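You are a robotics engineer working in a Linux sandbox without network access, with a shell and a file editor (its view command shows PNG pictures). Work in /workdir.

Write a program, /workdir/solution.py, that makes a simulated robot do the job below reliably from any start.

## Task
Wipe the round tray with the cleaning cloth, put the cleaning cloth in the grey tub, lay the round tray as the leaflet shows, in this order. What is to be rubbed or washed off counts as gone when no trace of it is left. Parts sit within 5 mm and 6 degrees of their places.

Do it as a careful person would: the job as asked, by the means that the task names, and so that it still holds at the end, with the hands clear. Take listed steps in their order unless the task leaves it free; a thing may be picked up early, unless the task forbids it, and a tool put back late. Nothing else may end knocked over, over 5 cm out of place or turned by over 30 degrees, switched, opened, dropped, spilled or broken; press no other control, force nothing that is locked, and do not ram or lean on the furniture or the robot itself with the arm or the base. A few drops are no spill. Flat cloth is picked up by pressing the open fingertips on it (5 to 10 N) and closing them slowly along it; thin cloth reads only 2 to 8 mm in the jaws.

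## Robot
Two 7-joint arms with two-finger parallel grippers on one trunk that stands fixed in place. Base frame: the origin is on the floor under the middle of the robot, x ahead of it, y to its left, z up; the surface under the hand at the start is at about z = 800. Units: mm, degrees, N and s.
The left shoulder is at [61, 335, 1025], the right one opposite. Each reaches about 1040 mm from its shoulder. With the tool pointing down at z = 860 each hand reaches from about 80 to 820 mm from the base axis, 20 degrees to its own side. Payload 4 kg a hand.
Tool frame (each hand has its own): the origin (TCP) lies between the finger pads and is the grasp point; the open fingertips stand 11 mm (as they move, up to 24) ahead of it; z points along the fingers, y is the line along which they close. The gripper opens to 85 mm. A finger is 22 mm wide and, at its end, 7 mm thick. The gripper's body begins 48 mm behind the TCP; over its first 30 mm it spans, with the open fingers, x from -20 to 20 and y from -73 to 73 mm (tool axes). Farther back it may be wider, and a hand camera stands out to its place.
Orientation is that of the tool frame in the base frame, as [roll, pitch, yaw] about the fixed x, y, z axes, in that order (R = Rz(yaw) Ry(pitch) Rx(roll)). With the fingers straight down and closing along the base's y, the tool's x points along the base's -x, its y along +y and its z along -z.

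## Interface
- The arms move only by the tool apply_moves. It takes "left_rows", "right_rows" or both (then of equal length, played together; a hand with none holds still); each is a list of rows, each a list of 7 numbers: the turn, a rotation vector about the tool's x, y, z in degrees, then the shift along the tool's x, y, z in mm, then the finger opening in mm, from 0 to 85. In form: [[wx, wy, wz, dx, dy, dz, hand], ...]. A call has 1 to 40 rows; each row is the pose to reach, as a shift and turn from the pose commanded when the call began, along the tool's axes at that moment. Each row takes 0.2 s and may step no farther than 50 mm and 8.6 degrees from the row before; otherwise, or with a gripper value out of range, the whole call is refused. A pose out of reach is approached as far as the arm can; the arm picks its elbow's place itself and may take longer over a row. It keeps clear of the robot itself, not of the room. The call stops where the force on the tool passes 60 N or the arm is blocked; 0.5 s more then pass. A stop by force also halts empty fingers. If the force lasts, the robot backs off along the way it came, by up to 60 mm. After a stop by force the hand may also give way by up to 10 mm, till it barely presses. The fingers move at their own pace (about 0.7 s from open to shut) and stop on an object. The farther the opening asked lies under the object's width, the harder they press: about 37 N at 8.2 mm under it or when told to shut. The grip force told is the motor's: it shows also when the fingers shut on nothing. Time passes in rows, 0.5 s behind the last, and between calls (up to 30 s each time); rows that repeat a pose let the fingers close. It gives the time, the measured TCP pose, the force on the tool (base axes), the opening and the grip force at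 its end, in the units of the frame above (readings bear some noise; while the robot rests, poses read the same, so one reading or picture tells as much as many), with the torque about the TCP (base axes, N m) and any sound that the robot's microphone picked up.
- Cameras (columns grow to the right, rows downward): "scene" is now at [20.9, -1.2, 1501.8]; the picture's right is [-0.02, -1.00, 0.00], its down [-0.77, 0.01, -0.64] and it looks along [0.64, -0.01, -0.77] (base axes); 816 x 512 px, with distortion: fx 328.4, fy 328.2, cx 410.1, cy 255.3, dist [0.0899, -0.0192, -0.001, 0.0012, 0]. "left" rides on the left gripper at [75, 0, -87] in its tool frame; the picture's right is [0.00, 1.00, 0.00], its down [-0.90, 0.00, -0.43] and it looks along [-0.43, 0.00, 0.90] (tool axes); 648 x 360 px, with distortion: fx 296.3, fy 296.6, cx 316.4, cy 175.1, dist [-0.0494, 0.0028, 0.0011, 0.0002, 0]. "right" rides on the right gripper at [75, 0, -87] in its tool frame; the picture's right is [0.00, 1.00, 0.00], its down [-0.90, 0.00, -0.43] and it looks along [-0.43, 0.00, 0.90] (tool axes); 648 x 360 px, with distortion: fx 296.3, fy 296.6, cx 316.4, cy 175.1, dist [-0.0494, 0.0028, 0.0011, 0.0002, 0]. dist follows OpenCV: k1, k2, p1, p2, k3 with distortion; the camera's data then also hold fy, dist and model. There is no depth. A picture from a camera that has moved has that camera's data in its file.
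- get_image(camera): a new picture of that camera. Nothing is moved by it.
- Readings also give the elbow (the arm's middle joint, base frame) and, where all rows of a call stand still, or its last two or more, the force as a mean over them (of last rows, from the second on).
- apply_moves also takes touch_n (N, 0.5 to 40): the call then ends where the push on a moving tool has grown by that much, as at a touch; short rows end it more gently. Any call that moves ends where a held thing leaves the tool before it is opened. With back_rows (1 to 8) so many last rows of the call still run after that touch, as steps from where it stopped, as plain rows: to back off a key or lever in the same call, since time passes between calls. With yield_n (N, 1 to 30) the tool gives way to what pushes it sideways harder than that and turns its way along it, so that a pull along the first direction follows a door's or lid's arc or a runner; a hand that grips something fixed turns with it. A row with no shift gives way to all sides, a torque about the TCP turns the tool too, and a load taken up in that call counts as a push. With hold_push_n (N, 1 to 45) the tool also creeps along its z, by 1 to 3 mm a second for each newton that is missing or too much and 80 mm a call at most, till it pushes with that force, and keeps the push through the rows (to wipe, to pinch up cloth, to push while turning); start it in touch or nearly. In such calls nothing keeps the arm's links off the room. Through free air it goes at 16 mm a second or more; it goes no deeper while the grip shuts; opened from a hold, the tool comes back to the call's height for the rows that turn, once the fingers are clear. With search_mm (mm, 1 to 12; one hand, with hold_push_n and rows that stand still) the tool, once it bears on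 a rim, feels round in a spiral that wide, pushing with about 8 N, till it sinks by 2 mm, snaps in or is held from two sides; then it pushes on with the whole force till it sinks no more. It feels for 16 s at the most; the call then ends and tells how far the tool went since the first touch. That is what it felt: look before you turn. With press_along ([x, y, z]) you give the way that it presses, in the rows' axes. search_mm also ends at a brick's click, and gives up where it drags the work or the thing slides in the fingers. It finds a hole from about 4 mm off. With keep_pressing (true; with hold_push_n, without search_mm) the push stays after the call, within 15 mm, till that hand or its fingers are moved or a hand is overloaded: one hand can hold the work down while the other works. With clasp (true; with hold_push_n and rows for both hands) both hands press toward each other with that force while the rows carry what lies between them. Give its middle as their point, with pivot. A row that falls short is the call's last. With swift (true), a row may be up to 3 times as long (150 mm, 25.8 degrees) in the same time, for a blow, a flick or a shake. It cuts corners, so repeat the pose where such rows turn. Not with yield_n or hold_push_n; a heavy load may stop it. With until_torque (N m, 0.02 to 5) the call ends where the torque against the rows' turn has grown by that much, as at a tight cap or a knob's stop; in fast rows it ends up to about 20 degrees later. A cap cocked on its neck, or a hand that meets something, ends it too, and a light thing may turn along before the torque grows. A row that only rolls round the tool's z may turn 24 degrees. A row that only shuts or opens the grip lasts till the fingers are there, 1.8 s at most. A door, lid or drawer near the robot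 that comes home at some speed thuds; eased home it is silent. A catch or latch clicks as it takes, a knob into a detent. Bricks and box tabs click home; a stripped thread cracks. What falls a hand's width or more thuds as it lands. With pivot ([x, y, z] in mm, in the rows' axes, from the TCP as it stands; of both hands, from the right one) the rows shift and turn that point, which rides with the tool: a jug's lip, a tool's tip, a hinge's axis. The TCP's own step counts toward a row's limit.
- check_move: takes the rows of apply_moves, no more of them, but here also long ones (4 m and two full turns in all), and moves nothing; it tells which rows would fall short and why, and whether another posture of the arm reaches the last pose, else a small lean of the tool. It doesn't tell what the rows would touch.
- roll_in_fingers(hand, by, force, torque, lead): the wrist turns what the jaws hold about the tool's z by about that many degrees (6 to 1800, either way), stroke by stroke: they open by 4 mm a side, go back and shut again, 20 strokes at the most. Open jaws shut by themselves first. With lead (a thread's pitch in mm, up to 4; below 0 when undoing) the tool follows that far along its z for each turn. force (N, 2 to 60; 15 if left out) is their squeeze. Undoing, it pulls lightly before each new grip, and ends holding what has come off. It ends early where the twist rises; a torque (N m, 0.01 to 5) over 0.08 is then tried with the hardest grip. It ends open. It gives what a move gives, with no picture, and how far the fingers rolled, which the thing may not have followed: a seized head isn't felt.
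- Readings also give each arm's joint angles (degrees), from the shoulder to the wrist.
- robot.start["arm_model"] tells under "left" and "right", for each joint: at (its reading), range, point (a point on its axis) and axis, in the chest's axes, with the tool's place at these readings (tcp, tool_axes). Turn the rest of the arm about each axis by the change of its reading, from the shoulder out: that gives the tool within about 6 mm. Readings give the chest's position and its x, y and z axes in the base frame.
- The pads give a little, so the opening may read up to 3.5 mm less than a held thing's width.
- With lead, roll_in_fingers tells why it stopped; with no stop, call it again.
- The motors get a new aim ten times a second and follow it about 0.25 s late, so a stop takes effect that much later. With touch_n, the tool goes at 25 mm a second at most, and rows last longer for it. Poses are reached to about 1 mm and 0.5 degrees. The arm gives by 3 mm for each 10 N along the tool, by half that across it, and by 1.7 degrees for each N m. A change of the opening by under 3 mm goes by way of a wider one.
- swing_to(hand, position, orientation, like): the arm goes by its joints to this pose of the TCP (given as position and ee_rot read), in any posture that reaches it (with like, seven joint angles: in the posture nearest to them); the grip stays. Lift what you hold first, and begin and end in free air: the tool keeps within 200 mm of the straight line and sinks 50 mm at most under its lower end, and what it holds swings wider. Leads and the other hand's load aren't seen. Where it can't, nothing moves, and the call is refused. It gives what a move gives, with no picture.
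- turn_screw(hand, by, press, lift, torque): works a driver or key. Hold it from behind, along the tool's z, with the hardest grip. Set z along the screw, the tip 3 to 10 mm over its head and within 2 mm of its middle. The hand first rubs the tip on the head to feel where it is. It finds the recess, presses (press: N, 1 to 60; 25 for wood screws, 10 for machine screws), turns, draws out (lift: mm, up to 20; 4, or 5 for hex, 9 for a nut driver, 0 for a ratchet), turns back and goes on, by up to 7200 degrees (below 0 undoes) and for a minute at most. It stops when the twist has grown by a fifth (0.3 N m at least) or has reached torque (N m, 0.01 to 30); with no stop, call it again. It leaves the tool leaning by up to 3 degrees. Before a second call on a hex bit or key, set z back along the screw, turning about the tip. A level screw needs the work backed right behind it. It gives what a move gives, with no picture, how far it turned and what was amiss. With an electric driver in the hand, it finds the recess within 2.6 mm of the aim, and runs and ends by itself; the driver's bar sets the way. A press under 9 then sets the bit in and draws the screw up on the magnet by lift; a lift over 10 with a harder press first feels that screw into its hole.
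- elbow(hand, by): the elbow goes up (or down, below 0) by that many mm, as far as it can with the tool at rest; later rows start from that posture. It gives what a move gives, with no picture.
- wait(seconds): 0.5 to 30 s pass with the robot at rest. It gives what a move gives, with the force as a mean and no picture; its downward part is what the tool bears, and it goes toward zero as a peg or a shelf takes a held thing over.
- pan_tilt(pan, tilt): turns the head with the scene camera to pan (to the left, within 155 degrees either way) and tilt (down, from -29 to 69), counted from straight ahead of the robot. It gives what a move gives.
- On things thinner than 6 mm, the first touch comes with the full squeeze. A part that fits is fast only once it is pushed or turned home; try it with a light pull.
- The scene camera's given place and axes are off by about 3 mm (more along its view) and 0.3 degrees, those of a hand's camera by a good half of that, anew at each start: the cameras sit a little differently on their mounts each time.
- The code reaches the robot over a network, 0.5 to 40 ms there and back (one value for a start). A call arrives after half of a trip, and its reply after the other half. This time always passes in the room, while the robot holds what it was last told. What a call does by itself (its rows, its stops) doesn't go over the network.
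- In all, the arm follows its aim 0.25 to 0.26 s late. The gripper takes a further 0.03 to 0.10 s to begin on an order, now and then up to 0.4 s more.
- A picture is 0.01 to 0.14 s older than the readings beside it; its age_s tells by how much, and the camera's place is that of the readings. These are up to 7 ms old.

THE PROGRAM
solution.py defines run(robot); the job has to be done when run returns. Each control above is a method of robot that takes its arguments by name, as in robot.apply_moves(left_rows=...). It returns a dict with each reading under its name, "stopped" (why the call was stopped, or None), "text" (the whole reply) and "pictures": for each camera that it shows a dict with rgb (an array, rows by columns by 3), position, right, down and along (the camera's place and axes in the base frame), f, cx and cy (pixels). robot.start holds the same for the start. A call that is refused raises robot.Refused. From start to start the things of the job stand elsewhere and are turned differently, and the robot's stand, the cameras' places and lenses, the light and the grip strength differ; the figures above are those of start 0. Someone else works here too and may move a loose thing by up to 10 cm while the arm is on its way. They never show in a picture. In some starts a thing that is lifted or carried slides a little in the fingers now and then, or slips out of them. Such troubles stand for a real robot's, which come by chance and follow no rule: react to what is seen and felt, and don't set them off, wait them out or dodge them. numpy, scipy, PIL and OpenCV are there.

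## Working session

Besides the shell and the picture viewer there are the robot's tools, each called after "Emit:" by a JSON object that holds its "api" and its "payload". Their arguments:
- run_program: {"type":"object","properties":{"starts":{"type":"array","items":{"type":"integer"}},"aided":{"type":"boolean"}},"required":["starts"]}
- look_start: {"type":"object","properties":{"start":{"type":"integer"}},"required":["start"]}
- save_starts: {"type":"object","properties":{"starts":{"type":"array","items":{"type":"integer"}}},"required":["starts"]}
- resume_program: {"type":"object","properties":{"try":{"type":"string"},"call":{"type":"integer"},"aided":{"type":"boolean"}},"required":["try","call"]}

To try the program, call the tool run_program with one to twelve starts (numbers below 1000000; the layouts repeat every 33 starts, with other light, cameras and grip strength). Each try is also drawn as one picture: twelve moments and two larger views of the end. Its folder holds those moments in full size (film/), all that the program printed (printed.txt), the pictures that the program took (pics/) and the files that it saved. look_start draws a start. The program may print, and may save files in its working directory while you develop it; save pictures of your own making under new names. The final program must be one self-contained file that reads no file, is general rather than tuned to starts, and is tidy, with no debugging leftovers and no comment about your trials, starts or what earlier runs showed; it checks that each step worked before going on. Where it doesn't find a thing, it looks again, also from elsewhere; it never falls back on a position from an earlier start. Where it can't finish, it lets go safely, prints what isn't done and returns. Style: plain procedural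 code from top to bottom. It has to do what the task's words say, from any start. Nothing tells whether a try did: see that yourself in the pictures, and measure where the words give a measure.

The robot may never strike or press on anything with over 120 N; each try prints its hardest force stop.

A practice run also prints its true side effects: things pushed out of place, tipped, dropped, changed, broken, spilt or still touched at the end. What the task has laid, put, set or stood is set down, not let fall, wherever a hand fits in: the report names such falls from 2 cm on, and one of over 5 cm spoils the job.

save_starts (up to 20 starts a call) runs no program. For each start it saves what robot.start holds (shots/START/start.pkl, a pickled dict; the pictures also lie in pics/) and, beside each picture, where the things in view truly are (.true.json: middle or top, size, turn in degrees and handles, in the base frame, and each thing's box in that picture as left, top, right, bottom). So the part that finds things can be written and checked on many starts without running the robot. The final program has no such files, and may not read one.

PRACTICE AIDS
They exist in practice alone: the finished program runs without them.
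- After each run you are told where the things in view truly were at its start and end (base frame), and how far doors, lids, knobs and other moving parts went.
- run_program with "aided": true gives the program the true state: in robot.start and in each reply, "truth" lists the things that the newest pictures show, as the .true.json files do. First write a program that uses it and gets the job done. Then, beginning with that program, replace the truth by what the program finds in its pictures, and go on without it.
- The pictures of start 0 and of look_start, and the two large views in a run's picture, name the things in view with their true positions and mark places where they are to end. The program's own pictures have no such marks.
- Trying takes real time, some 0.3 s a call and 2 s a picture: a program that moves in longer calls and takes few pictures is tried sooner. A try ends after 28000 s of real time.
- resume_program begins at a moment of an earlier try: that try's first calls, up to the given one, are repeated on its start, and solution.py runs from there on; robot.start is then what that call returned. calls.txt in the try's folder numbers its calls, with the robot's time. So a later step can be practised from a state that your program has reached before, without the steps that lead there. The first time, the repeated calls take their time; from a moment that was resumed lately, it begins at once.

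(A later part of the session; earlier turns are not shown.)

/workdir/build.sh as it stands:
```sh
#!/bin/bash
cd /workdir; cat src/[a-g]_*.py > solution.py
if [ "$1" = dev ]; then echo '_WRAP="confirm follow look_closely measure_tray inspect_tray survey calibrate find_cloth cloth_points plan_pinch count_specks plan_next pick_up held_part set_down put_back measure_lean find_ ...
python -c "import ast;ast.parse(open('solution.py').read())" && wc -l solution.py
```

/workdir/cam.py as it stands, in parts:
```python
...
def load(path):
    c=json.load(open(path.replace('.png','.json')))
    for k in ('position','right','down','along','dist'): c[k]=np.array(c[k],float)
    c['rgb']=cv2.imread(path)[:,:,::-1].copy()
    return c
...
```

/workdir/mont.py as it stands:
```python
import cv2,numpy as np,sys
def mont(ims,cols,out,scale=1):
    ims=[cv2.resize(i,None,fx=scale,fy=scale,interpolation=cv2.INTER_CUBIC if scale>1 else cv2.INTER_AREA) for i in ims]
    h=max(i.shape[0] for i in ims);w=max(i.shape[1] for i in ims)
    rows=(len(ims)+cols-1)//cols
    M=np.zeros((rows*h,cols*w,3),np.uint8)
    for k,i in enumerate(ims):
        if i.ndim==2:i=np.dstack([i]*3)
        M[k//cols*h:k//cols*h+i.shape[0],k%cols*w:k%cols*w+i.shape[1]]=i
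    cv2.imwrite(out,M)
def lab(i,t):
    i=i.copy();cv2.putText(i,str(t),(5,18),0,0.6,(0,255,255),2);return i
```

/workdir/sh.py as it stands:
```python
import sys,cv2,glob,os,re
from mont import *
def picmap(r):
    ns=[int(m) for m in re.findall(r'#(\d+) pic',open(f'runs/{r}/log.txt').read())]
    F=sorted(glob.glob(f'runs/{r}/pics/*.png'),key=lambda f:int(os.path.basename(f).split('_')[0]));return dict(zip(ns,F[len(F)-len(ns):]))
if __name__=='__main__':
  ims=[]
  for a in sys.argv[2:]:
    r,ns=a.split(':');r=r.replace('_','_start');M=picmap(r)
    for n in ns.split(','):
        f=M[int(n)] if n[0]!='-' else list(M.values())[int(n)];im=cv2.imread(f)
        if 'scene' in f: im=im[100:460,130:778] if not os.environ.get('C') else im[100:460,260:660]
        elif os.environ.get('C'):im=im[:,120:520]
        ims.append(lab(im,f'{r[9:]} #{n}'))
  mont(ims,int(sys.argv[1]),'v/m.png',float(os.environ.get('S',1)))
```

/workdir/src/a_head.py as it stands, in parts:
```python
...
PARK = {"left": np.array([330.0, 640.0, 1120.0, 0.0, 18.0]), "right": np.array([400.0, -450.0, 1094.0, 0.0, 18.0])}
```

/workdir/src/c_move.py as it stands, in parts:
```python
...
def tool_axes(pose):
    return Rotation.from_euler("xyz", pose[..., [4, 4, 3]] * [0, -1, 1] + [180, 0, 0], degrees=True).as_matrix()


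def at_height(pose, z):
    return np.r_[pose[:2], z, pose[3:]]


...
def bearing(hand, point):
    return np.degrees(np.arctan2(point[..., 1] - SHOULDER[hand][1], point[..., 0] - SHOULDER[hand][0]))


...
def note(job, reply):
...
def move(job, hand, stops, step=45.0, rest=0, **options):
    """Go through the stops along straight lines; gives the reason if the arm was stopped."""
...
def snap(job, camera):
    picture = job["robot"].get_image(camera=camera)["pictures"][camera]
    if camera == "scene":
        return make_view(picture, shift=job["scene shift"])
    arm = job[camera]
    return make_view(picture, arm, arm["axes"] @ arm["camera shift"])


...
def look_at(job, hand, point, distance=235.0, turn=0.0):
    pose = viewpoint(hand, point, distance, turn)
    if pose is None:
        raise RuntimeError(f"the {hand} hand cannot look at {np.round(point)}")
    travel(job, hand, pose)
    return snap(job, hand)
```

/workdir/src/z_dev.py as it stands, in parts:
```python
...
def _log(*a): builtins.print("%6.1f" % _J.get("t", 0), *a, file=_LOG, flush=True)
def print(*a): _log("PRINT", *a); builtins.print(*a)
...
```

```bash
cd /workdir && cat fk.py; python - <<'E'
import pickle,glob,numpy as np
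np.set_printoptions(precision=2,suppress=True,linewidth=200)
F=sorted(glob.glob('shots/*/start.pkl'),key=lambda f:int(f.split('/')[1]))
s=pickle.load(open(F[0],'rb'))
for h in('left','right'):
    m=s['arm_model'][h]
    print(h,m)
for f in F:
    s=pickle.load(open(f,'rb'))
    print(f.split('/')[1],np.round(s['left_position']),np.round(s['left_joint angles']),np.round(s['right_position']),np.round(s['right_joint angles']))
E
head -12 runs/016_start201/log.txt | cut -c1-250
```

```text
import pickle,numpy as np,re,glob,sys
from scipy.spatial.transform import Rotation as Ro
np.set_printoptions(precision=0,suppress=True,linewidth=170)
AM=pickle.load(open('shots/0/start.pkl','rb'))['arm_model']
def fk(h,q):
    m=AM[h];R=np.eye(3);t=np.zeros(3);P=[]
    for i in range(7):
        p=np.array(m['point'][i]);P.append(R@p+t)
        r=Ro.from_rotvec(np.array(m['axis'][i])*(q[i]-m['at'][i]),degrees=True).as_matrix()
        t=t+R@(p-r@p);R=R@r
    return np.array(P+[R@m['tcp']+t])+[0,0,1024.7]
if __name__=='__main__':
    for q in ([-46,-5,-17,104,-11,64,32],[-80,-66,-54,72,-68,112,-11],[-75,-78,-45,129,-71,116,92],[-154,-70,-94,56,-71,98,30],[-148,-32,-146,103,-50,26,46]):
        print(q,*fk('right',q)[[3,5,7]])
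    for l in open('runs/016_start212/log.txt'):
        m=re.search(r'#(\d+) r .*? \[(.*?)\].* q \[(.*?)\]',l)
        if m and int(m[1])<60:q=np.array(m[3].split(),float);print(m[1],m[2],q,fk('right',q)[3])
left {'at': [6.13, 18.18, -29.54, 80.32, 8.9, 83.81, 144.62], 'range': [[-175.0, 175.0], [-126.0, 126.0], [-175.0, 175.0], [2.0, 145.0], [-175.0, 175.0], [-117.0, 117.0], [-175.0, 175.0]], 'point': [[60.0, 330.0, -128.4], [60.6, 335.3, 0.0], [126.5, 334.7, 199.9], [188.3, 322.5, 400.7], [353.6, 197.2, 379.2], [439.3, 136.1, 367.8], [439.2, 136.0, 200.3]], 'axis': [[0.0, 0.0, -1.0], [0.1068, 0.9943, 0.0], [0.3103, -0.0333, 0.9501], [0.5586, 0.815, -0.1539], [0.8104, -0.5758, -0.1079], [0.5792, 0.8152, -0.0001], [-0.0001, 0.0, -1.0]], 'slides': [False, False, False, False, False, False, False], 'tcp': [439.2, 136.0, 58.3], 'tool_axes': [[-1.0, 0.0003, 0.0001], [0.0003, 1.0, 0.0], [-0.0001, 0.0, -1.0]]}
right {'at': [-30.24, 21.57, -73.52, 82.54, 20.66, 90.96, 138.25], 'range': [[-175.0, 175.0], [-126.0, 126.0], [-175.0, 175.0], [2.0, 145.0], [-175.0, 175.0], [-117.0, 117.0], [-175.0, 175.0]], 'point': [[60.0, -330.0, -128.4], [57.3, -334.6, 0.0], [120.9, -379.1, 195.6], [183.7, -413.6, 393.5], [335.3, -270.5, 399.4], [414.2, -199.9, 401.2], [414.1, -199.7, 233.8]], 'axis': [[0.0, 0.0, 1.0], [0.5036, 0.8639, 0.0], [-0.3177, 0.1852, -0.9299], [-0.6275, 0.6942, 0.3526], [-0.7461, -0.6656, -0.0174], [-0.6657, 0.7462, -0.0001], [-0.0005, -0.0003, 1.0]], 'slides': [False, False, False, False, False, False, False], 'tcp': [414.2, -199.6, 91.7], 'tool_axes': [[-1.0, 0.0002, -0.0005], [0.0002, 1.0, 0.0003], [0.0005, 0.0003, -1.0]]}
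0 [ 439.  136. 1083.] [  6.  18. -30.  80.   9.  84. 145.] [ 414. -200. 1116.] [-30.  22. -74.  82.  21.  91. 138.]
1 [ 477.  260. 1076.] [-29.  25. -59.  82.  22.  85. 150.] [ 414. -199. 1076.] [-25.  17. -60.  89.  15.  82. 144.]
2 [ 491.  233. 1048.] [ -9.  22. -32.  83.  12.  79. 157.] [ 477. -261. 1068.] [-35.  35. -79.  83.  34.  90. 138.]
3 [ 542.   37. 1072.] [ 25.  37. -15.  50.   9.  94. 144.] [ 423. -405. 1147.] [  42.   12.   68.   81.  -11.   94. -154.]
4 [ 426.  174. 1116.] [ -4.  15. -36.  80.   9.  88. 148.] [ 418. -191. 1095.] [-22.  18. -58.  85.  15.  86. 143.]
5 [ 442.  125. 1134.] [  9.  19. -29.  70.   9.  93. 144.] [ 482. -252. 1081.] [-30.  30. -68.  80.  27.  89. 144.]
6 [ 440.  132. 1077.] [  3.  20. -35.  81.  11.  83. 142.] [ 484. -247. 1047.] [-28.  29. -63.  84.  26.  82. 145.]
7 [ 435.  149. 1115.] [  8.  16. -25.  77.   6.  89. 148.] [ 489. -238. 1061.] [-26.  30. -64.  81.  27.  85. 144.]
8 [ 431.  160. 1086.] [-16.  23. -61.  83.  20.  86. 136.] [ 407. -214. 1127.] [-36.  22. -80.  83.  22.  93. 138.]
9 [ 445.  115. 1090.] [  9.  20. -30.  76.  10.  86. 142.] [ 425. -176. 1138.] [ -3.  14. -34.  76.   8.  92. 150.]
10 [ 431.  160. 1131.] [  4.  15. -29.  75.   7.  91. 149.] [ 419. -190. 1130.] [-18.  16. -53.  79.  12.  91. 146.]
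11 [ 419.  190. 1080.] [ -4.  12. -32.  88.   7.  81. 152.] [ 445. -114. 1133.] [ 12.  20. -27.  68.   9.  94. 143.]
12 [ 450.   96. 1061.] [ 16.  22. -23.  78.   8.  82. 142.] [ 415. -199. 1097.] [-30.  22. -72.  86.  20.  87. 138.]
13 [ 443.  124. 1040.] [  3.  22. -37.  85.  13.  78. 139.] [ 409. -210. 1146.] [-28.  16. -64.  78.  14.  94. 146.]
14 [ 407.  215. 1093.] [  1.   8. -20.  90.   3.  83. 159.] [ 439. -135. 1086.] [  3.  19. -34.  80.  11.  85. 143.]
15 [ 445.  313. 1068.] [126. -38.  83.  92.  38.  92. 137.] [ 448. -102. 1121.] [ 17.  20. -20.  69.   7.  92. 144.]
16 [ 438.  140. 1044.] [  1.  20. -37.  87.  12.  77. 142.] [ 413. -203. 1131.] [-27.  17. -64.  80.  15.  92. 145.]
17 [ 463.  284. 1082.] [-10.  14. -22.  84.   5.  82. 168.] [ 453.  -79. 1067.] [ 21.  23. -18.  75.   7.  83. 142.]
18 [ 413.  202. 1125.] [  1.  10. -23.  82.   4.  89. 156.] [ 417. -194. 1112.] [-24.  18. -63.  83.  16.  89. 142.]
19 [ 443.  123. 1047.] [  0.  23. -42.  84.  15.  79. 138.] [ 420. -186. 1100.] [-21.  18. -59.  84.  16.  87. 142.]
20 [ 445.  115. 1084.] [  9.  20. -31.  77.  10.  85. 142.] [ 424. -179. 1134.] [ -5.  14. -37.  77.   8.  91. 149.]
21 [ 538.   76. 1064.] [ 15.  35. -28.  58.  15.  90. 142.] [ 398. -230. 1103.] [-43.  27. -90.  89.  27.  91. 133.]
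22 [ 449.   98. 1061.] [ 16.  22. -23.  79.   8.  81. 142.] [ 386. -250. 1125.] [-50.  23. -93.  88.  23.  93. 139.]
23 [ 437.  144. 1110.] [  8.  16. -26.  77.   7.  88. 147.] [ 488. -240. 1055.] [-26.  29. -62.  82.  26.  84. 145.]
24 [ 541.   54. 1068.] [ 21.  36. -20.  53.  11.  92. 143.] [ 444. -313. 1060.] [-49.  32. -84.  90.  31.  86. 144.]
25 [ 445.  117. 1071.] [ 12.  20. -24.  80.   8.  82. 144.] [ 408. -212. 1107.] [-34.  20. -74.  86.  19.  88. 141.]
26 [ 436.  146. 1089.] [  0.  18. -36.  81.  11.  85. 144.] [ 430. -163. 1125.] [ -4.  16. -39.  77.  10.  91. 146.]
27 [ 421.  184. 1142.] [ -0.  12. -29.  76.   6.  93. 152.] [ 436. -146. 1080.] [ -2.  19. -40.  82.  12.  84. 142.]
28 [ 369.   75. 1135.] [ 36.  12.  -5.  77.   1.  91. 140.] [ 449. -306. 1051.] [-47.  32. -82.  91.  32.  85. 144.]
29 [ 442.  128. 1040.] [  7.  20. -29.  86.  10.  77. 143.] [ 398. -231. 1135.] [-42.  23. -87.  83.  23.  95. 138.]
30 [ 421.  186. 1085.] [ -1.  12. -28.  87.   6.  82. 152.] [ 412. -204. 1117.] [-28.  18. -66.  83.  16.  89. 144.]
31 [ 378.  261. 1146.] [  7.   2.  -5.  86.   0.  92. 168.] [ 442. -125. 1055.] [  3.  21. -37.  83.  13.  80. 140.]
32 [ 410.  208. 1144.] [-14.  11. -42.  79.   7.  93. 153.] [ 420. -188. 1085.] [-22.  19. -60.  86.  16.  84. 142.]
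   3.3   #1 l n13 [ 391.4  346.2 1133.1] w 85.1 f [0.5 0.2 0.2] q [  1   2  14  89 -10  90  99] 
   6.5   #2 l n13 [ 331.7  638.9 1122. ] w 85.1 f [ 0.2 -0.5 -0.1] q [-26   6  40  90 -20  78  68] 
   9.0   #3 r n13 [ 418.1 -411.6 1103.5] w 85.2 f [-0.1  0.  -0.2] q [  34   48  115   86  -46  117 -175] 
   9.0 PRINT Not done: wipe the round tray; put the cloth in the grey tub; lay the round tray (row 1 steps farther than a row can; nothing moved).
  10.1   #4 l n3 [ 331.2  638.4 1121.8] w 85.1 f [0.1 0.2 0.3] q [-26   6  40  91 -20  78  68] 
  11.2   #5 l n3 [ 330.6  639.8 1160.2] w 85.1 f [ 0.8  0.6 -0.1] q [-26   6  40  83 -20  85  66] 
  12.3   #6 r n3 [ 418.  -411.6 1103.6] w 85.2 f [-1.1 -0.3  0.5] q [  34   48  115   86  -46  117 -175] 
  13.0   #7 r n3 [ 417.7 -412.4 1106.2] w 85.2 f [-0.1 -0.1  0.3] q [  34   48  115   86  -45  118 -175] 
  13.9   #8 l n2 [ 329.8  639.6 1121.5] w 85.1 f [ 0.1 -0.3  0.6] q [-26   6  39  91 -20  78  68] 
  14.7   #9 r n17 [ 416.6 -411.9 1106.3] w 85.2 f [-0.4 -0.3 -0.1] q [  34   48  115   86  -45  118 -175] 
  15.4   #10 r n17 [ 416.2 -413.  1105.3] w 85.2 f [ 0.   0.9 -0.2] q [  34   48  115   86  -45  117 -176] 
  16.1   #11 r n17 [ 415.5 -413.2 1104.7] w 85.2 f [ 0.1 -0.1  0.1] q [  34   48  116   87  -45  117 -176] 
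```

```bash
cd /workdir && grep " r n" runs/016_start204/log.txt | head -40 | cut -c1-150; grep " l n" runs/016_start2*/log.txt | awk 'NR%12==0' | cut -c1-170 | head -30; tail -12 runs/016_start212/log.txt | cut -c1-250
```

```text
   9.8   #3 r n13 [ 394.8 -351.7 1108.4] w 85.1 f [-0.4 -0.1  0.1] q [-68  11 -67  90   1  85  88] 
  12.9   #4 r n13 [ 399.9 -448.7 1093.9] w 85.1 f [ 0.4  0.9 -0.1] q [-88  -7 -53 104 -18  66  40] 
  18.4   #6 r n10 [ 686.8 -205.  1028. ] w 85.1 f [0.4 0.4 0.7] q [-12  39 -46  68  35  64 -21] 
  21.4   #8 r n10 [ 399.  -446.8 1095.3] w 85.1 f [-0.8 -0.9  0.2] q [-81  -7 -48 104 -16  66  37] 
  25.7   #12 r n12 [ 369.7    3.6 1092.9] w 85.1 f [ 0.8 -0.5 -1.3] q [-73 -36 -87  86 -31  78 -17] 
  46.2   #14 r n6 [342.5  62.8 940.7] w 85.1 f [0.3 0.2 0.3] q [ -87  -38 -132   88   -8   62  -81] 
  49.4   #16 r n12 [350.5 -12.1 940.4] w 85.1 f [0.1 0.7 0.2] q [-122  -12 -162  119  -12   30   16] 
  52.6   #18 r n12 [428.  -15.4 939.7] w 85.1 f [-0.1  0.  -0.1] q [-141  -33 -158   88  -32   72  122] 
  56.7   #20 r n17 [ 682.6 -207.1 1027.4] w 85.1 f [-0.3  0.2  0.3] q [-142  -43 -118   68  -47   71   30] 
  58.9   #22 r n6 [ 729.7 -195.1  870.1] w 85.1 f [-0.6 -0.2 -0.3] q [-149  -62 -122   56  -51   73   14] 
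  61.8   #23 r n2 touch_n=4 [ 729.1 -195.7  822.7] w 85.1 f [ 0.3 -0.8  2.5] q [-148  -65 -123   59  -54   68   17] stopped in row 2 (right hand): TOU
  70.1   #24 r n22 hold_push_n=8 [ 728.3 -197.4  835.2] w 12.6 f [ 0.9 -0.7  7.2] q [-148  -64 -122   59  -54   69   17] 
  71.5   #25 r n4 [ 727.1 -195.8  860.3] w 12.6 f [ 0.4 -0.1  0.7] q [-148  -62 -121   58  -53   72   16] 
  75.0   #26 r n15 [ 490.2 -278.   975.3] w 12.6 f [-0.6 -0.6 -0.8] q [-133  -36 -109   93  -35   77   28] 
  77.6   #28 r n5 [ 490.5 -277.8  882.9] w 12.6 f [ 0.1 -0.1 -0.4] q [-136  -42 -115  102  -43   64   35] 
  80.5   #29 r n2 touch_n=3 [ 490.6 -276.9  836.3] w 12.6 f [-0.2 -0.1  1.3] q [-138  -46 -118  105  -48   59   39] stopped in row 2 (right hand): TOU
  82.0   #30 r n3 [ 490.4 -276.7  835.5] w 59.7 f [1.  0.1 0.1] q [-138  -47 -118  105  -48   60   39] 
  83.1   #31 r n3 [ 489.3 -276.3  876.8] w 59.7 f [-0.3 -0.1 -0.1] q [-136  -43 -114  102  -44   64   36] 
  84.1   #32 r n2 [ 488.5 -277.3  939.5] w 59.7 f [-0.6 -0.1  0.1] q [-133  -39 -110   97  -38   72   32] 
  85.5   #33 r n4 [ 429.2 -284.5  971.7] w 84.4 f [-0.3  0.8  0.4] q [-102  -14  -92  123  -30   41   35] 
  88.8   #35 r n7 [ 681.7 -211.2 1026.2] w 84.4 f [ 0.3  1.1 -0.9] q [-141  -43 -116   69  -48   71   32] 
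  90.4   #37 r n4 [ 630.5 -250.9  940. ] w 84.4 f [ 0.6 -0.2  0.5] q [-138  -42 -117   91  -53   56   43] 
  91.8   #39 r n4 [ 724.2 -208.1  941.6] w 84.4 f [ 0.   0.5 -1.1] q [-146  -52 -121   68  -54   65   33] 
  93.2   #41 r n4 [ 630.4 -165.9  940.1] w 84.4 f [0.2 1.  0.2] q [-132  -43 -119   88  -52   56   41] 
  96.5   #43 r n9 [ 374.2    3.4 1094.5] w 84.4 f [ 0.4  0.6 -0.4] q [-74 -35 -88  85 -30  78 -17] 
 101.2   #46 r n12 [ 396.4 -448.  1094.1] w 84.4 f [-0.3  1.2 -0.5] q [-58  -6 -28 105 -13  65  34] 
 105.5   #50 r n12 [ 370.9    6.4 1093.3] w 84.4 f [0.5 0.3 0. ] q [-74 -34 -90  85 -29  77 -19] 
 108.2   #52 r n10 [ 680.4 -210.7 1027.2] w 84.4 f [-0.2  0.7  0.3] q [-142  -42 -119   69  -46   70   31] 
 129.9   #54 r n10 [ 370.6    7.9 1095.4] w 84.4 f [-0.6  0.1  0. ] q [-73 -35 -89  85 -29  77 -19] 
 131.9   #56 r n7 [325.6 -91.1 940.4] w 84.4 f [ 0.   0.8 -0.4] q [ -79  -10 -109  128  -26   31   31] 
 135.1   #58 r n8 [365.9 -49.5 861.6] w 68.9 f [ 0.3  0.4 -1. ] q [ -91  -36 -118  120  -46   36   12] 
 136.6   #60 r n1 touch_n=4 [365.4 -52.4 843.6] w 68.9 f [ 0.  -0.4 -0.4] q [ -93  -37 -121  121  -49   33   16] 
 137.3   #61 r n1 touch_n=6 [364.9 -50.3 843.8] w 68.9 f [-0.6 -0.1  0. ] q [ -93  -36 -122  122  -50   32   16] 
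 138.5   #62 r n1 touch_n=4 [366.1 -50.7 826.2] w 68.9 f [ 0.8 -0.2 -0.1] q [ -96  -38 -126  122  -52   30   17] 
 140.0   #63 r n3 [365.7 -50.6 826.3] w 61.9 f [ 0.5 -0.1  0.1] q [ -96  -38 -125  122  -52   30   17] 
 141.0   #64 r n2 [366.  -50.9 837.7] w 61.9 f [ 0.5 -0.2 -0.3] q [ -95  -36 -123  121  -50   31   16] 
 142.8   #65 r n3 [397.  -53.8 850.8] w 72.3 f [ 0.5 -0.8 -1.2] q [ -98  -38 -121  117  -48   36   15] 
 144.2   #66 r n3 [396.6 -54.3 850.8] w 68.8 f [ 0.3 -0.3  0. ] q [ -98  -38 -121  117  -48   36   15] 
 145.4   #67 r n3 [397.  -53.5 890.8] w 68.8 f [-0.1  0.5 -0.8] q [ -93  -35 -114  114  -42   42   10] 
 146.3   #68 r n2 [396.9 -53.9 940.7] w 68.8 f [ 0.6 -0.6 -0.4] q [ -88  -32 -108  109  -35   50    5] 
runs/016_start203/log.txt: 216.0   #117 l n4 [ 331.9  540.5 1092.8] w 85.5 f [ 0.5 -0.6 -0.2] q [-22  -6  26 106 -12  67  51] 
runs/016_start203/log.txt: 460.4   #252 l n4 [ 331.9  540.5 1094.7] w 85.5 f [ 0.1 -0.2  0.6] q [-20  -6  27 106 -11  68  50] 
runs/016_start204/log.txt:   3.5   #1 l n13 [ 387.7  382.9 1081.5] w 85.3 f [-0.4  1.9  0.4] q [-27   4 -10  96  -8  82 105] 
runs/016_start204/log.txt: 373.6   #221 l n1 touch_n=6 [528.1 405.8 847. ] w 72.3 f [1.1 0.4 0.1] q [  0  35  14  98 -11  48   7] 
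runs/016_start204/log.txt: 401.6   #240 l n1 touch_n=4 [521.3 382.5 887.2] w 72.6 f [-0.4 -0.7  0.5] q [ 2 31 13 97 -8 53 14] 
runs/016_start204/log.txt: 426.7   #254 l n17 [ 329.6  638.7 1118.8] w 85.3 f [-0.8 -0.4 -0.5] q [  2  11  76  92 -28  81  77] 
runs/016_start208/log.txt: 517.6   #331 l n4 [ 329.1  640.2 1121.6] w 85.2 f [-0.5  0.5  0. ] q [-50   6  12  90 -18  77  65] 
runs/016_start208/log.txt: 665.9   #430 l n4 [ 329.6  639.5 1119.6] w 85.2 f [0.8 0.5 0. ] q [-43   6  20  90 -18  77  66] 
runs/016_start208/log.txt: 741.1   #479 l n4 [ 330.3  640.4 1118.7] w 85.2 f [-0.1 -0.6  0.8] q [-44   6  19  90 -18  77  66] 
runs/016_start209/log.txt: 350.5   #199 l n12 [408.   43.  939.4] w 85.2 f [0.4 0.9 0.6] q [ 85  34  50  96  -5  60 -86] 
runs/016_start209/log.txt: 374.2   #216 l n2 [343.6 260.5 939.6] w 22.2 f [ 0.3  0.7 -0.7] q [ 74  10  70 124 -12  53   3] 
runs/016_start209/log.txt: 500.4   #281 l n4 [ 280.8  541.2 1094.6] w 85.3 f [ 0.5  0.2 -0.5] q [ 54 -48  49 109  37  86  -6] 
runs/016_start212/log.txt:   3.2   #1 l n13 [ 363.5  441.9 1109.4] w 85.1 f [0.5 0.5 0.5] q [-89  15 -76  90   5  88  99] 
runs/016_start212/log.txt: 323.5   #183 l n4 [ 280.5  541.9 1095. ] w 85.1 f [-0.6  0.8  0.1] q [-126  -14  -50  107  -29   80   82] 
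runs/016_start215/log.txt: 196.0   #112 l n11 [321.8 473.4 940. ] w 85.3 f [ 0.2 -1.1  0.1] q [ 33 -12  54 139  24  30 -26] 
runs/016_start215/log.txt: 217.1   #126 l n3 [419.6 190.5 908.1] w 72.0 f [ 0.  -0.1 -0.6] q [ 59  26  52 111 -25  55  29] 
runs/016_start215/log.txt: 313.2   #177 l n7 [395.3 192.4 853.8] w 6.1 f [ 0.1 -0.7 -1.3] q [ 41  25  25 119 -16  40  30] 
runs/016_start215/log.txt: 415.7   #237 l n1 touch_n=4 [335.7 353.8 845.3] w 62.4 f [ 0.4  0.  -0.2] q [ 23  18  35 134 -20  32 -61] 
runs/016_start215/log.txt: 433.6   #251 l n8 [489.9 211.7 940.2] w 85.1 f [ 0.5 -0.4  0.3] q [ 69  28  58 108 -10  45 -50] 
runs/016_start215/log.txt: 510.9   #286 l n4 [ 329.5  640.8 1119.8] w 85.1 f [-0.3 -0.4  0.7] q [-45   6  18  90 -18  77  66] 
runs/016_start215/log.txt: 551.7   #310 l n2 [419.  372.6 850.9] w 3.9 f [0.1 0.7 0.2] q [-30  21 -16 131 -21  18  65] 
runs/016_start215/log.txt: 765.4   #459 l n4 [ 286.   542.4 1096.4] w 85.2 f [-0.9 -0.7 -0.1] q [ 20 -22  54 109   8  70  32] 
runs/016_start215/log.txt: 901.1   #555 l n4 [ 329.6  640.7 1118.6] w 85.4 f [-0.1  0.  -0.7] q [ -1  11  73  91 -28  82  76] 
runs/016_start215/log.txt: 975.4   #598 l n4 [ 325.9  541.4 1090.4] w 85.0 f [ 0.6  0.9 -0.7] q [  5 -10  48 107  -5  66  44] 
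runs/016_start215/log.txt:1043.5   #636 l n16 [ 331.7  639.4 1120.8] w 85.1 f [ 0.1  0.3 -0.7] q [ -7   8  63  91 -24  80  72] 
runs/016_start215/log.txt:1123.4   #684 l n5 [623.3  60.6 994. ] w 85.1 f [-1.4 -0.3  0. ] q [ 40  32  24  78 -18  53  13] 
runs/016_start215/log.txt:1202.3   #733 l n3 [675.4  36.9 914.1] w 66.6 f [-0.9  0.4 -0.6] q [ 45  46  30  70 -15  48 -18] 
runs/016_start215/log.txt:1276.0   #780 l n12 [684.   39.6 877.8] w 51.1 f [-0.7 -0.4 -0.2] q [ 19  57   0  46 -15  72  76] 
runs/016_start215/log.txt:1353.1   #827 l n14 [634.1  64.5 939.1] w 85.5 f [ 0.  -0.3 -0.5] q [ 35  36  18  82 -17  45  14] 
runs/016_start215/log.txt:1411.0   #867 l n4 [ 370.   540.7 1096.3] w 85.3 f [-0.1  0.2  1.2] q [ 13  -5  54 103  -9  66  44] 
 374.3   #202 r n3 [307.4 -73.3 940.6] w 85.2 f [ 0.6 -1.1 -0.4] q [-81 -65 -56 129 -70  96  85] 
 374.3   #203 pic right
 376.2   #204 r n4 [223.5 -15.4 939.9] w 85.2 f [-0.5  0.1 -0.3] q [-75 -78 -45 129 -71 116  92] 
 376.9   #205 r n2 [224.  -15.4 940.6] w 85.2 f [-0.2  0.6  0. ] q [-75 -78 -45 129 -71 116  92] 
 377.7   #206 r n2 [224.  -15.4 940.6] w 85.2 f [ 0.8  0.1 -0.2] q [-75 -78 -45 129 -71 116  92] 
 377.7 PRINT Not done: lay the round tray (the right hand did not get where it was sent (None)).
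 378.8   #207 l n3 [ 362.5  539.4 1093.4] w 85.1 f [-0.1 -0.8  0.2] q [-115   -2  -66  101  -17   68   54] 
 379.9   #208 l n3 [ 362.7  539.6 1133.2] w 85.1 f [ 0.2 -0.3  0.4] q [-115   -4  -63   95  -18   76   54] 
 381.0   #209 r n3 [224.  -15.5 940.6] w 85.2 f [ 0.3 -0.1  0.2] q [-75 -78 -45 129 -71 116  92] 
 381.9   #210 r n3 [223.8 -15.  956.1] w 85.2 f [ 1.4  0.9 -0.1] q [-75 -77 -43 127 -69 118  91] 
 383.2   #211 l n4 [ 328.3  640.5 1119.3] w 85.1 f [-0.2  0.1  0.7] q [-111   14  -63   88   -2   74   50] 
 386.2   #212 r n12 [ 400.2 -449.8 1093. ] w 85.2 f [-0.4 -0.5 -0.2] q [-132  -33  -61  104  -46   88   74] 
```

```bash
cd /workdir && python - <<'E'
from mont import *
import glob
ims=[lab(cv2.imread(glob.glob(f'shots/{s}/pics/*scene.png')[0]),str(s)) for s in (0,3,8,15,21,28)]
mont(ims,2,'v/m.png',0.9)
E
```

```text
(no output)
```

View /workdir/v/m.png

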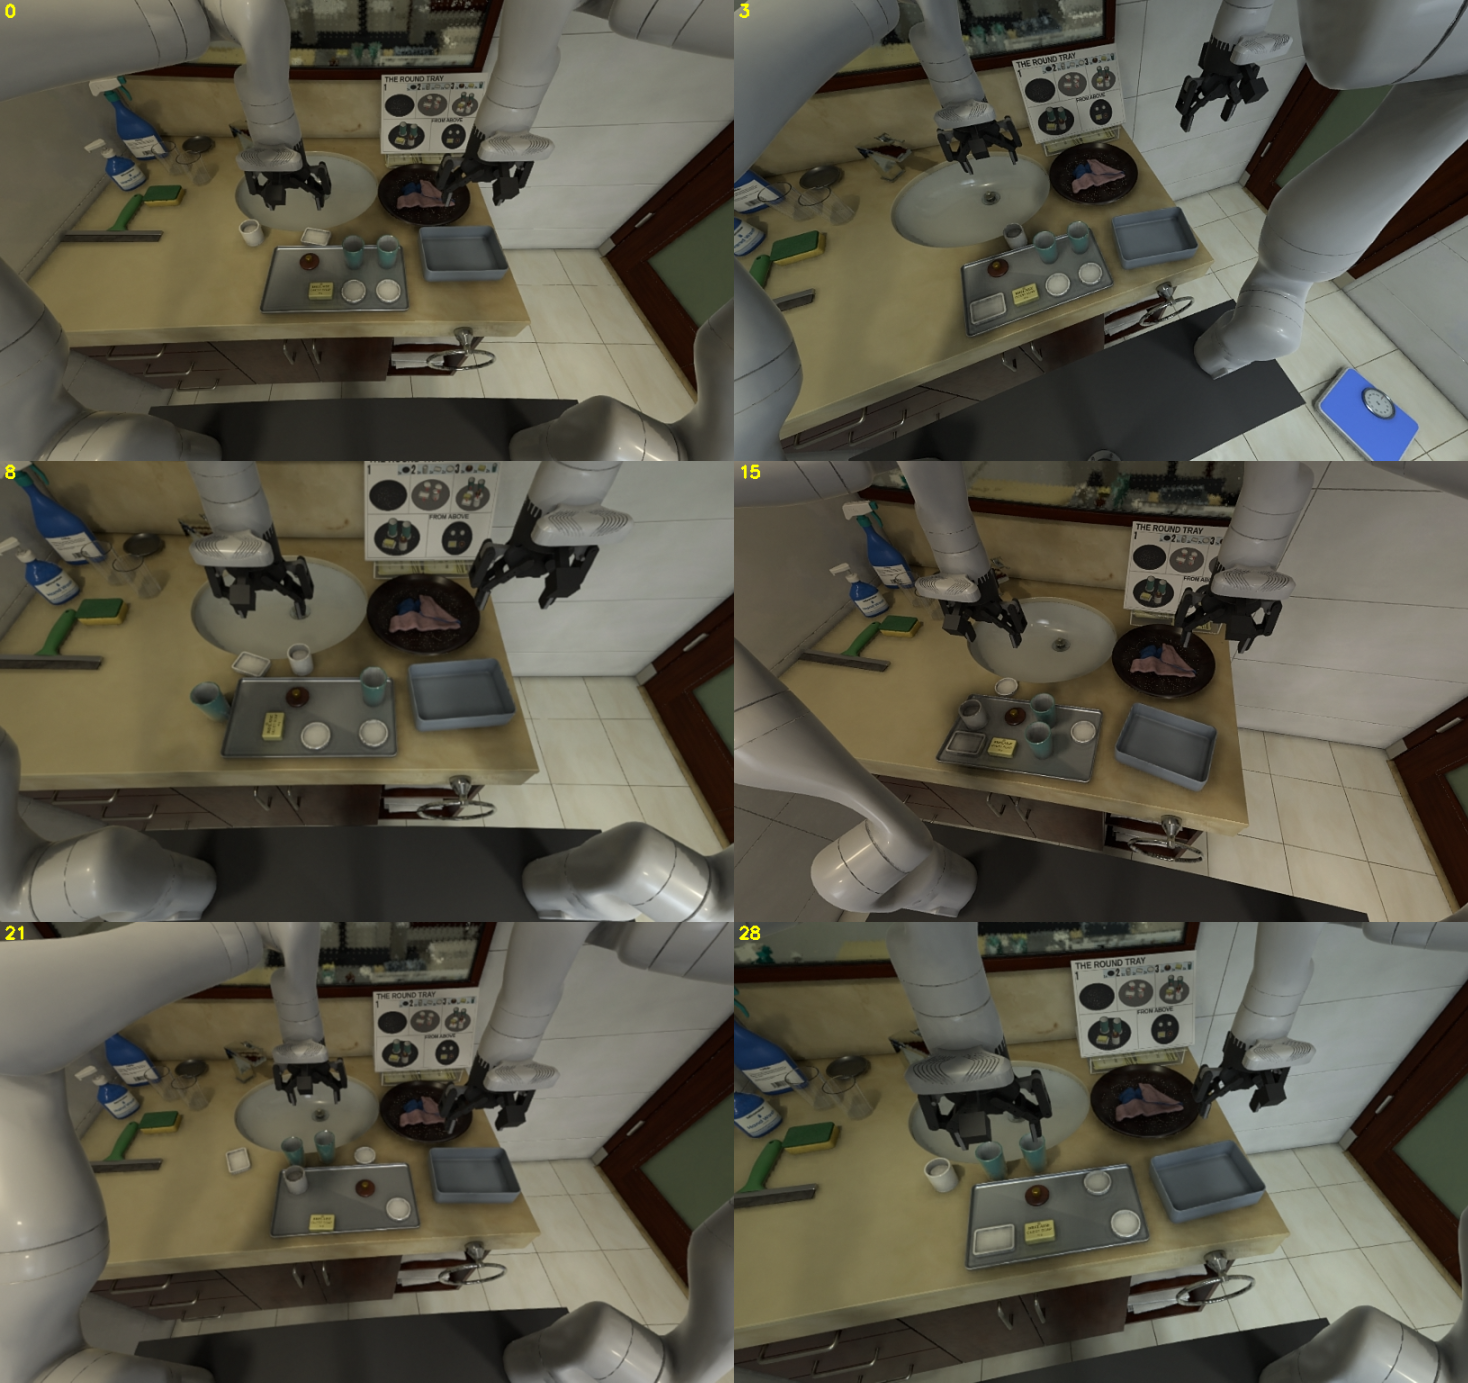

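```bash
cd /workdir && cp -r src src_v3 && cat > exp_swing.py <<'E'

def swing(job, hand, pose):
    arm, side = job[hand], 1 if hand == "right" else -1
    ahead = bearing(hand, pose)
    like = [side * ahead, 25, 0, 80, 0, 70, side * (pose[3] - ahead)]
    angles = Rotation.from_matrix(tool_axes(pose)).as_euler("xyz", degrees=True)
    try:
        reply = job["robot"].swing_to(hand=hand, position=pose[:3].tolist(), orientation=angles.tolist(), like=[float(v) for v in like])
    except job["robot"].Refused as e:
        _log("REFUSED", e); return
    arm["pose"][3] = pose[3]
    note(job, reply)
    _log("SWING", hand, pose, arm["pose"], np.round(reply[hand + "_joint angles"]), reply[hand + "_elbow"], reply["text"][:200].replace("\n", " | "))

def _run(robot):
    job = {"robot": robot, "scene shift": np.zeros(3)}
    for hand, heading in (("left", -180), ("right", 180)):
        job[hand] = {"pose": np.array([0.0, 0, 0, heading, 0]), "opening": 85.0, "camera shift": np.zeros(3), "load": None}
    note(job, robot.start)
    PARK["right"] = np.array([470, -470, 1080, -15, 0.0])
    swing(job, "left", PARK["left"]); swing(job, "right", PARK["right"]); snap(job, "scene")
    over = np.array([340, 100, 1094, 0, 18.0])
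    look_at(job, "right", np.array([720, -100, 800.]), 335)
    swing(job, "right", over)
    for p in ([330, -90], [330, 60], [450, 300], [330, -150]):
        look_at(job, "right", np.array([*p, 800.]))
        look_at(job, "right", np.array([*p, 800.]), turn=60)
        look_at(job, "right", np.array([720, -100, 800.]), 335)
        swing(job, "right", over)
    swing(job, "right", over)
    swing(job, "right", PARK["right"])
    swing(job, "left", np.array([340, 540, 1094, 0, 18.0]))
    look_at(job, "left", np.array([340, 400, 800.]))
    move(job, "left", [at_height(job["left"]["pose"], 1040)])
    swing(job, "left", PARK["left"])
E
./build.sh dev exp_swing.py
```

```text
1310 solution.py
```

Emit:
{"api": "run_program", "payload": {"starts": [201,15,24,212], "aided": true}}

```text
start 201: the program ran to its end; ended at 86 s after 41 calls; force stops 0; side effects: none; picture: runs/017_start201/film.png
truly, at the start (base frame, mm): cleaning cloth middle [686.0, -245.0, 818.0]; round tray middle [692.0, -245.0, 815.0], turned -90.0 degrees; cloth tub top [376.0, -310.0, 804.0], turned -99.0 degrees; coaster middle [339.0, -20.0, 810.0], turned -90.0 degrees; tooth beaker middle [431.0, -20.0, 848.0], turned -90.0 degrees; coaster middle [339.0, -110.0, 810.0], turned -90.0 degrees; tooth beaker middle [431.0, -110.0, 848.0], turned -90.0 degrees; oblong soap dish middle [339.0, 155.0, 810.0], turned -90.0 degrees; wrapped soap middle [339.0, 63.0, 815.0], turned -90.0 degrees; cotton pad jar middle [514.0, 53.0, 830.0], turned 1.0 degrees; jar lid middle [442.0, 117.0, 819.0], turned 85.0 degrees; grey tub middle [376.0, -310.0, 827.0], turned -99.0 degrees; steel service tray middle [385.0, 25.0, 807.0], turned -90.0 degrees
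truly, at the end (base frame, mm): cleaning cloth middle [686.0, -245.0, 818.0]; round tray middle [692.0, -245.0, 815.0], turned -90.0 degrees; cloth tub top [376.0, -310.0, 804.0], turned -99.0 degrees; coaster middle [339.0, -20.0, 810.0], turned -90.0 degrees; tooth beaker middle [431.0, -20.0, 848.0], turned -90.0 degrees; coaster middle [339.0, -110.0, 810.0], turned -90.0 degrees; tooth beaker middle [431.0, -110.0, 848.0], turned -90.0 degrees; oblong soap dish middle [339.0, 155.0, 810.0], turned -90.0 degrees; wrapped soap middle [339.0, 63.0, 815.0], turned -90.0 degrees; cotton pad jar middle [514.0, 53.0, 830.0], turned 1.0 degrees; jar lid middle [442.0, 117.0, 819.0], turned 85.0 degrees; grey tub middle [376.0, -310.0, 827.0], turned -99.0 degrees; squeegee middle [603.0, 668.0, 812.0], turned 90.0 degrees
truly, parts that move: amenity box lid turns from 0 (shut) to 100 (open) degrees: -0 at the start, -0 to -0 on the way, -0 at the end; towel ring turns from 0 (shut) to 100 (open) degrees: 0 at the start, 0 to 0 on the way, 0 at the end

start 15: the program ran to its end; ended at 89 s after 41 calls; force stops 0; side effects: none; picture: runs/017_start15/film.png
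truly, at the start (base frame, mm): cleaning cloth middle [686.0, -46.0, 818.0]; round tray middle [692.0, -45.0, 815.0], turned -90.0 degrees; cloth tub top [402.0, -67.0, 804.0], turned -102.0 degrees; coaster middle [519.0, 381.0, 806.0], turned 24.0 degrees; tooth beaker middle [427.0, 235.0, 848.0], turned -89.0 degrees; coaster middle [411.0, 136.0, 810.0], turned 12.0 degrees; tooth beaker middle [346.0, 222.0, 848.0], turned 13.0 degrees; oblong soap dish middle [332.0, 409.0, 810.0], turned -89.0 degrees; wrapped soap middle [333.0, 317.0, 815.0], turned -89.0 degrees; cotton pad jar middle [400.0, 414.0, 834.0], turned -178.0 degrees; jar lid middle [425.0, 320.0, 819.0], turned -89.0 degrees; steel service tray middle [380.0, 279.0, 807.0], turned -89.0 degrees; grey tub middle [402.0, -67.0, 827.0], turned -102.0 degrees
truly, at the end (base frame, mm): cleaning cloth middle [686.0, -46.0, 818.0]; round tray middle [692.0, -45.0, 815.0], turned -90.0 degrees; cloth tub top [402.0, -67.0, 804.0], turned -102.0 degrees; coaster middle [519.0, 381.0, 806.0], turned 24.0 degrees; tooth beaker middle [427.0, 235.0, 848.0], turned -89.0 degrees; coaster middle [411.0, 136.0, 810.0], turned 12.0 degrees; tooth beaker middle [346.0, 222.0, 848.0], turned 13.0 degrees; oblong soap dish middle [332.0, 409.0, 810.0], turned -89.0 degrees; wrapped soap middle [333.0, 317.0, 815.0], turned -89.0 degrees; cotton pad jar middle [400.0, 414.0, 834.0], turned -178.0 degrees; jar lid middle [425.0, 320.0, 819.0], turned -89.0 degrees
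truly, parts that move: amenity box lid turns from 0 (shut) to 100 (open) degrees: -0 at the start, -0 to -0 on the way, -0 at the end; towel ring turns from 0 (shut) to 100 (open) degrees: 0 at the start, 0 to 0 on the way, 0 at the end

start 24: the program ran to its end; ended at 85 s after 41 calls; force stops 0; side effects: none; picture: runs/017_start24/film.png
truly, at the start (base frame, mm): cleaning cloth middle [686.0, -246.0, 818.0]; round tray middle [692.0, -245.0, 815.0], turned -90.0 degrees; cloth tub top [397.0, -301.0, 804.0], turned -94.0 degrees; coaster middle [339.0, -20.0, 810.0], turned -90.0 degrees; tooth beaker middle [455.0, -124.0, 848.0], turned 39.0 degrees; coaster middle [339.0, -110.0, 810.0], turned -90.0 degrees; tooth beaker middle [515.0, 72.0, 844.0], turned 149.0 degrees; oblong soap dish middle [339.0, 155.0, 810.0], turned -90.0 degrees; wrapped soap middle [339.0, 63.0, 815.0], turned -90.0 degrees; cotton pad jar middle [366.0, 296.0, 830.0], turned -16.0 degrees; jar lid middle [530.0, -30.0, 815.0], turned -175.0 degrees; grey tub middle [397.0, -301.0, 827.0], turned -94.0 degrees; steel service tray middle [385.0, 25.0, 807.0], turned -90.0 degrees
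truly, at the end (base frame, mm): cleaning cloth middle [686.0, -246.0, 818.0]; round tray middle [692.0, -245.0, 815.0], turned -90.0 degrees; cloth tub top [397.0, -301.0, 804.0], turned -94.0 degrees; coaster middle [339.0, -20.0, 810.0], turned -90.0 degrees; tooth beaker middle [425.0, -76.0, 848.0], turned 41.0 degrees; coaster middle [339.0, -110.0, 810.0], turned -90.0 degrees; tooth beaker middle [515.0, 72.0, 844.0], turned 149.0 degrees; oblong soap dish middle [339.0, 155.0, 810.0], turned -90.0 degrees; wrapped soap middle [339.0, 63.0, 815.0], turned -90.0 degrees; cotton pad jar middle [366.0, 296.0, 830.0], turned -16.0 degrees; jar lid middle [530.0, -30.0, 815.0], turned -175.0 degrees; grey tub middle [397.0, -301.0, 827.0], turned -94.0 degrees; squeegee middle [603.0, 668.0, 812.0], turned 90.0 degrees
truly, parts that move: amenity box lid turns from 0 (shut) to 100 (open) degrees: -0 at the start, -0 to -0 on the way, -0 at the end; towel ring turns from 0 (shut) to 100 (open) degrees: 0 at the start, 0 to 0 on the way, 0 at the end

start 212: the program ran to its end; ended at 85 s after 41 calls; force stops 0; side effects: none; picture: runs/017_start212/film.png
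truly, at the start (base frame, mm): cleaning cloth middle [686.0, -96.0, 818.0]; round tray middle [692.0, -95.0, 815.0], turned -90.0 degrees; cloth tub top [370.0, -171.0, 804.0], turned -84.0 degrees; coaster middle [339.0, 130.0, 810.0], turned -90.0 degrees; tooth beaker middle [431.0, 130.0, 848.0], turned -90.0 degrees; coaster middle [320.0, 45.0, 810.0], turned -159.0 degrees; tooth beaker middle [431.0, 40.0, 848.0], turned -90.0 degrees; oblong soap dish middle [454.0, 464.0, 806.0], turned 128.0 degrees; wrapped soap middle [363.0, 272.0, 815.0], turned 105.0 degrees; cotton pad jar middle [431.0, 305.0, 834.0], turned -90.0 degrees; jar lid middle [515.0, 240.0, 815.0], turned -100.0 degrees; grey tub middle [370.0, -171.0, 827.0], turned -84.0 degrees; steel service tray middle [385.0, 175.0, 807.0], turned -90.0 degrees
truly, at the end (base frame, mm): cleaning cloth middle [686.0, -96.0, 818.0]; round tray middle [692.0, -95.0, 815.0], turned -90.0 degrees; cloth tub top [370.0, -171.0, 804.0], turned -84.0 degrees; coaster middle [339.0, 130.0, 810.0], turned -90.0 degrees; tooth beaker middle [431.0, 130.0, 848.0], turned -90.0 degrees; coaster middle [320.0, 45.0, 810.0], turned -159.0 degrees; tooth beaker middle [431.0, 40.0, 848.0], turned -90.0 degrees; oblong soap dish middle [454.0, 464.0, 806.0], turned 128.0 degrees; wrapped soap middle [363.0, 272.0, 815.0], turned 105.0 degrees; cotton pad jar middle [431.0, 305.0, 834.0], turned -90.0 degrees; jar lid middle [515.0, 240.0, 815.0], turned -100.0 degrees; grey tub middle [370.0, -171.0, 827.0], turned -84.0 degrees; squeegee middle [603.0, 818.0, 812.0], turned 90.0 degrees
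truly, parts that move: amenity box lid turns from 0 (shut) to 100 (open) degrees: -0 at the start, -0 to -0 on the way, -0 at the end; towel ring turns from 0 (shut) to 100 (open) degrees: 0 at the start, 0 to 0 on the way, 0 at the end
```

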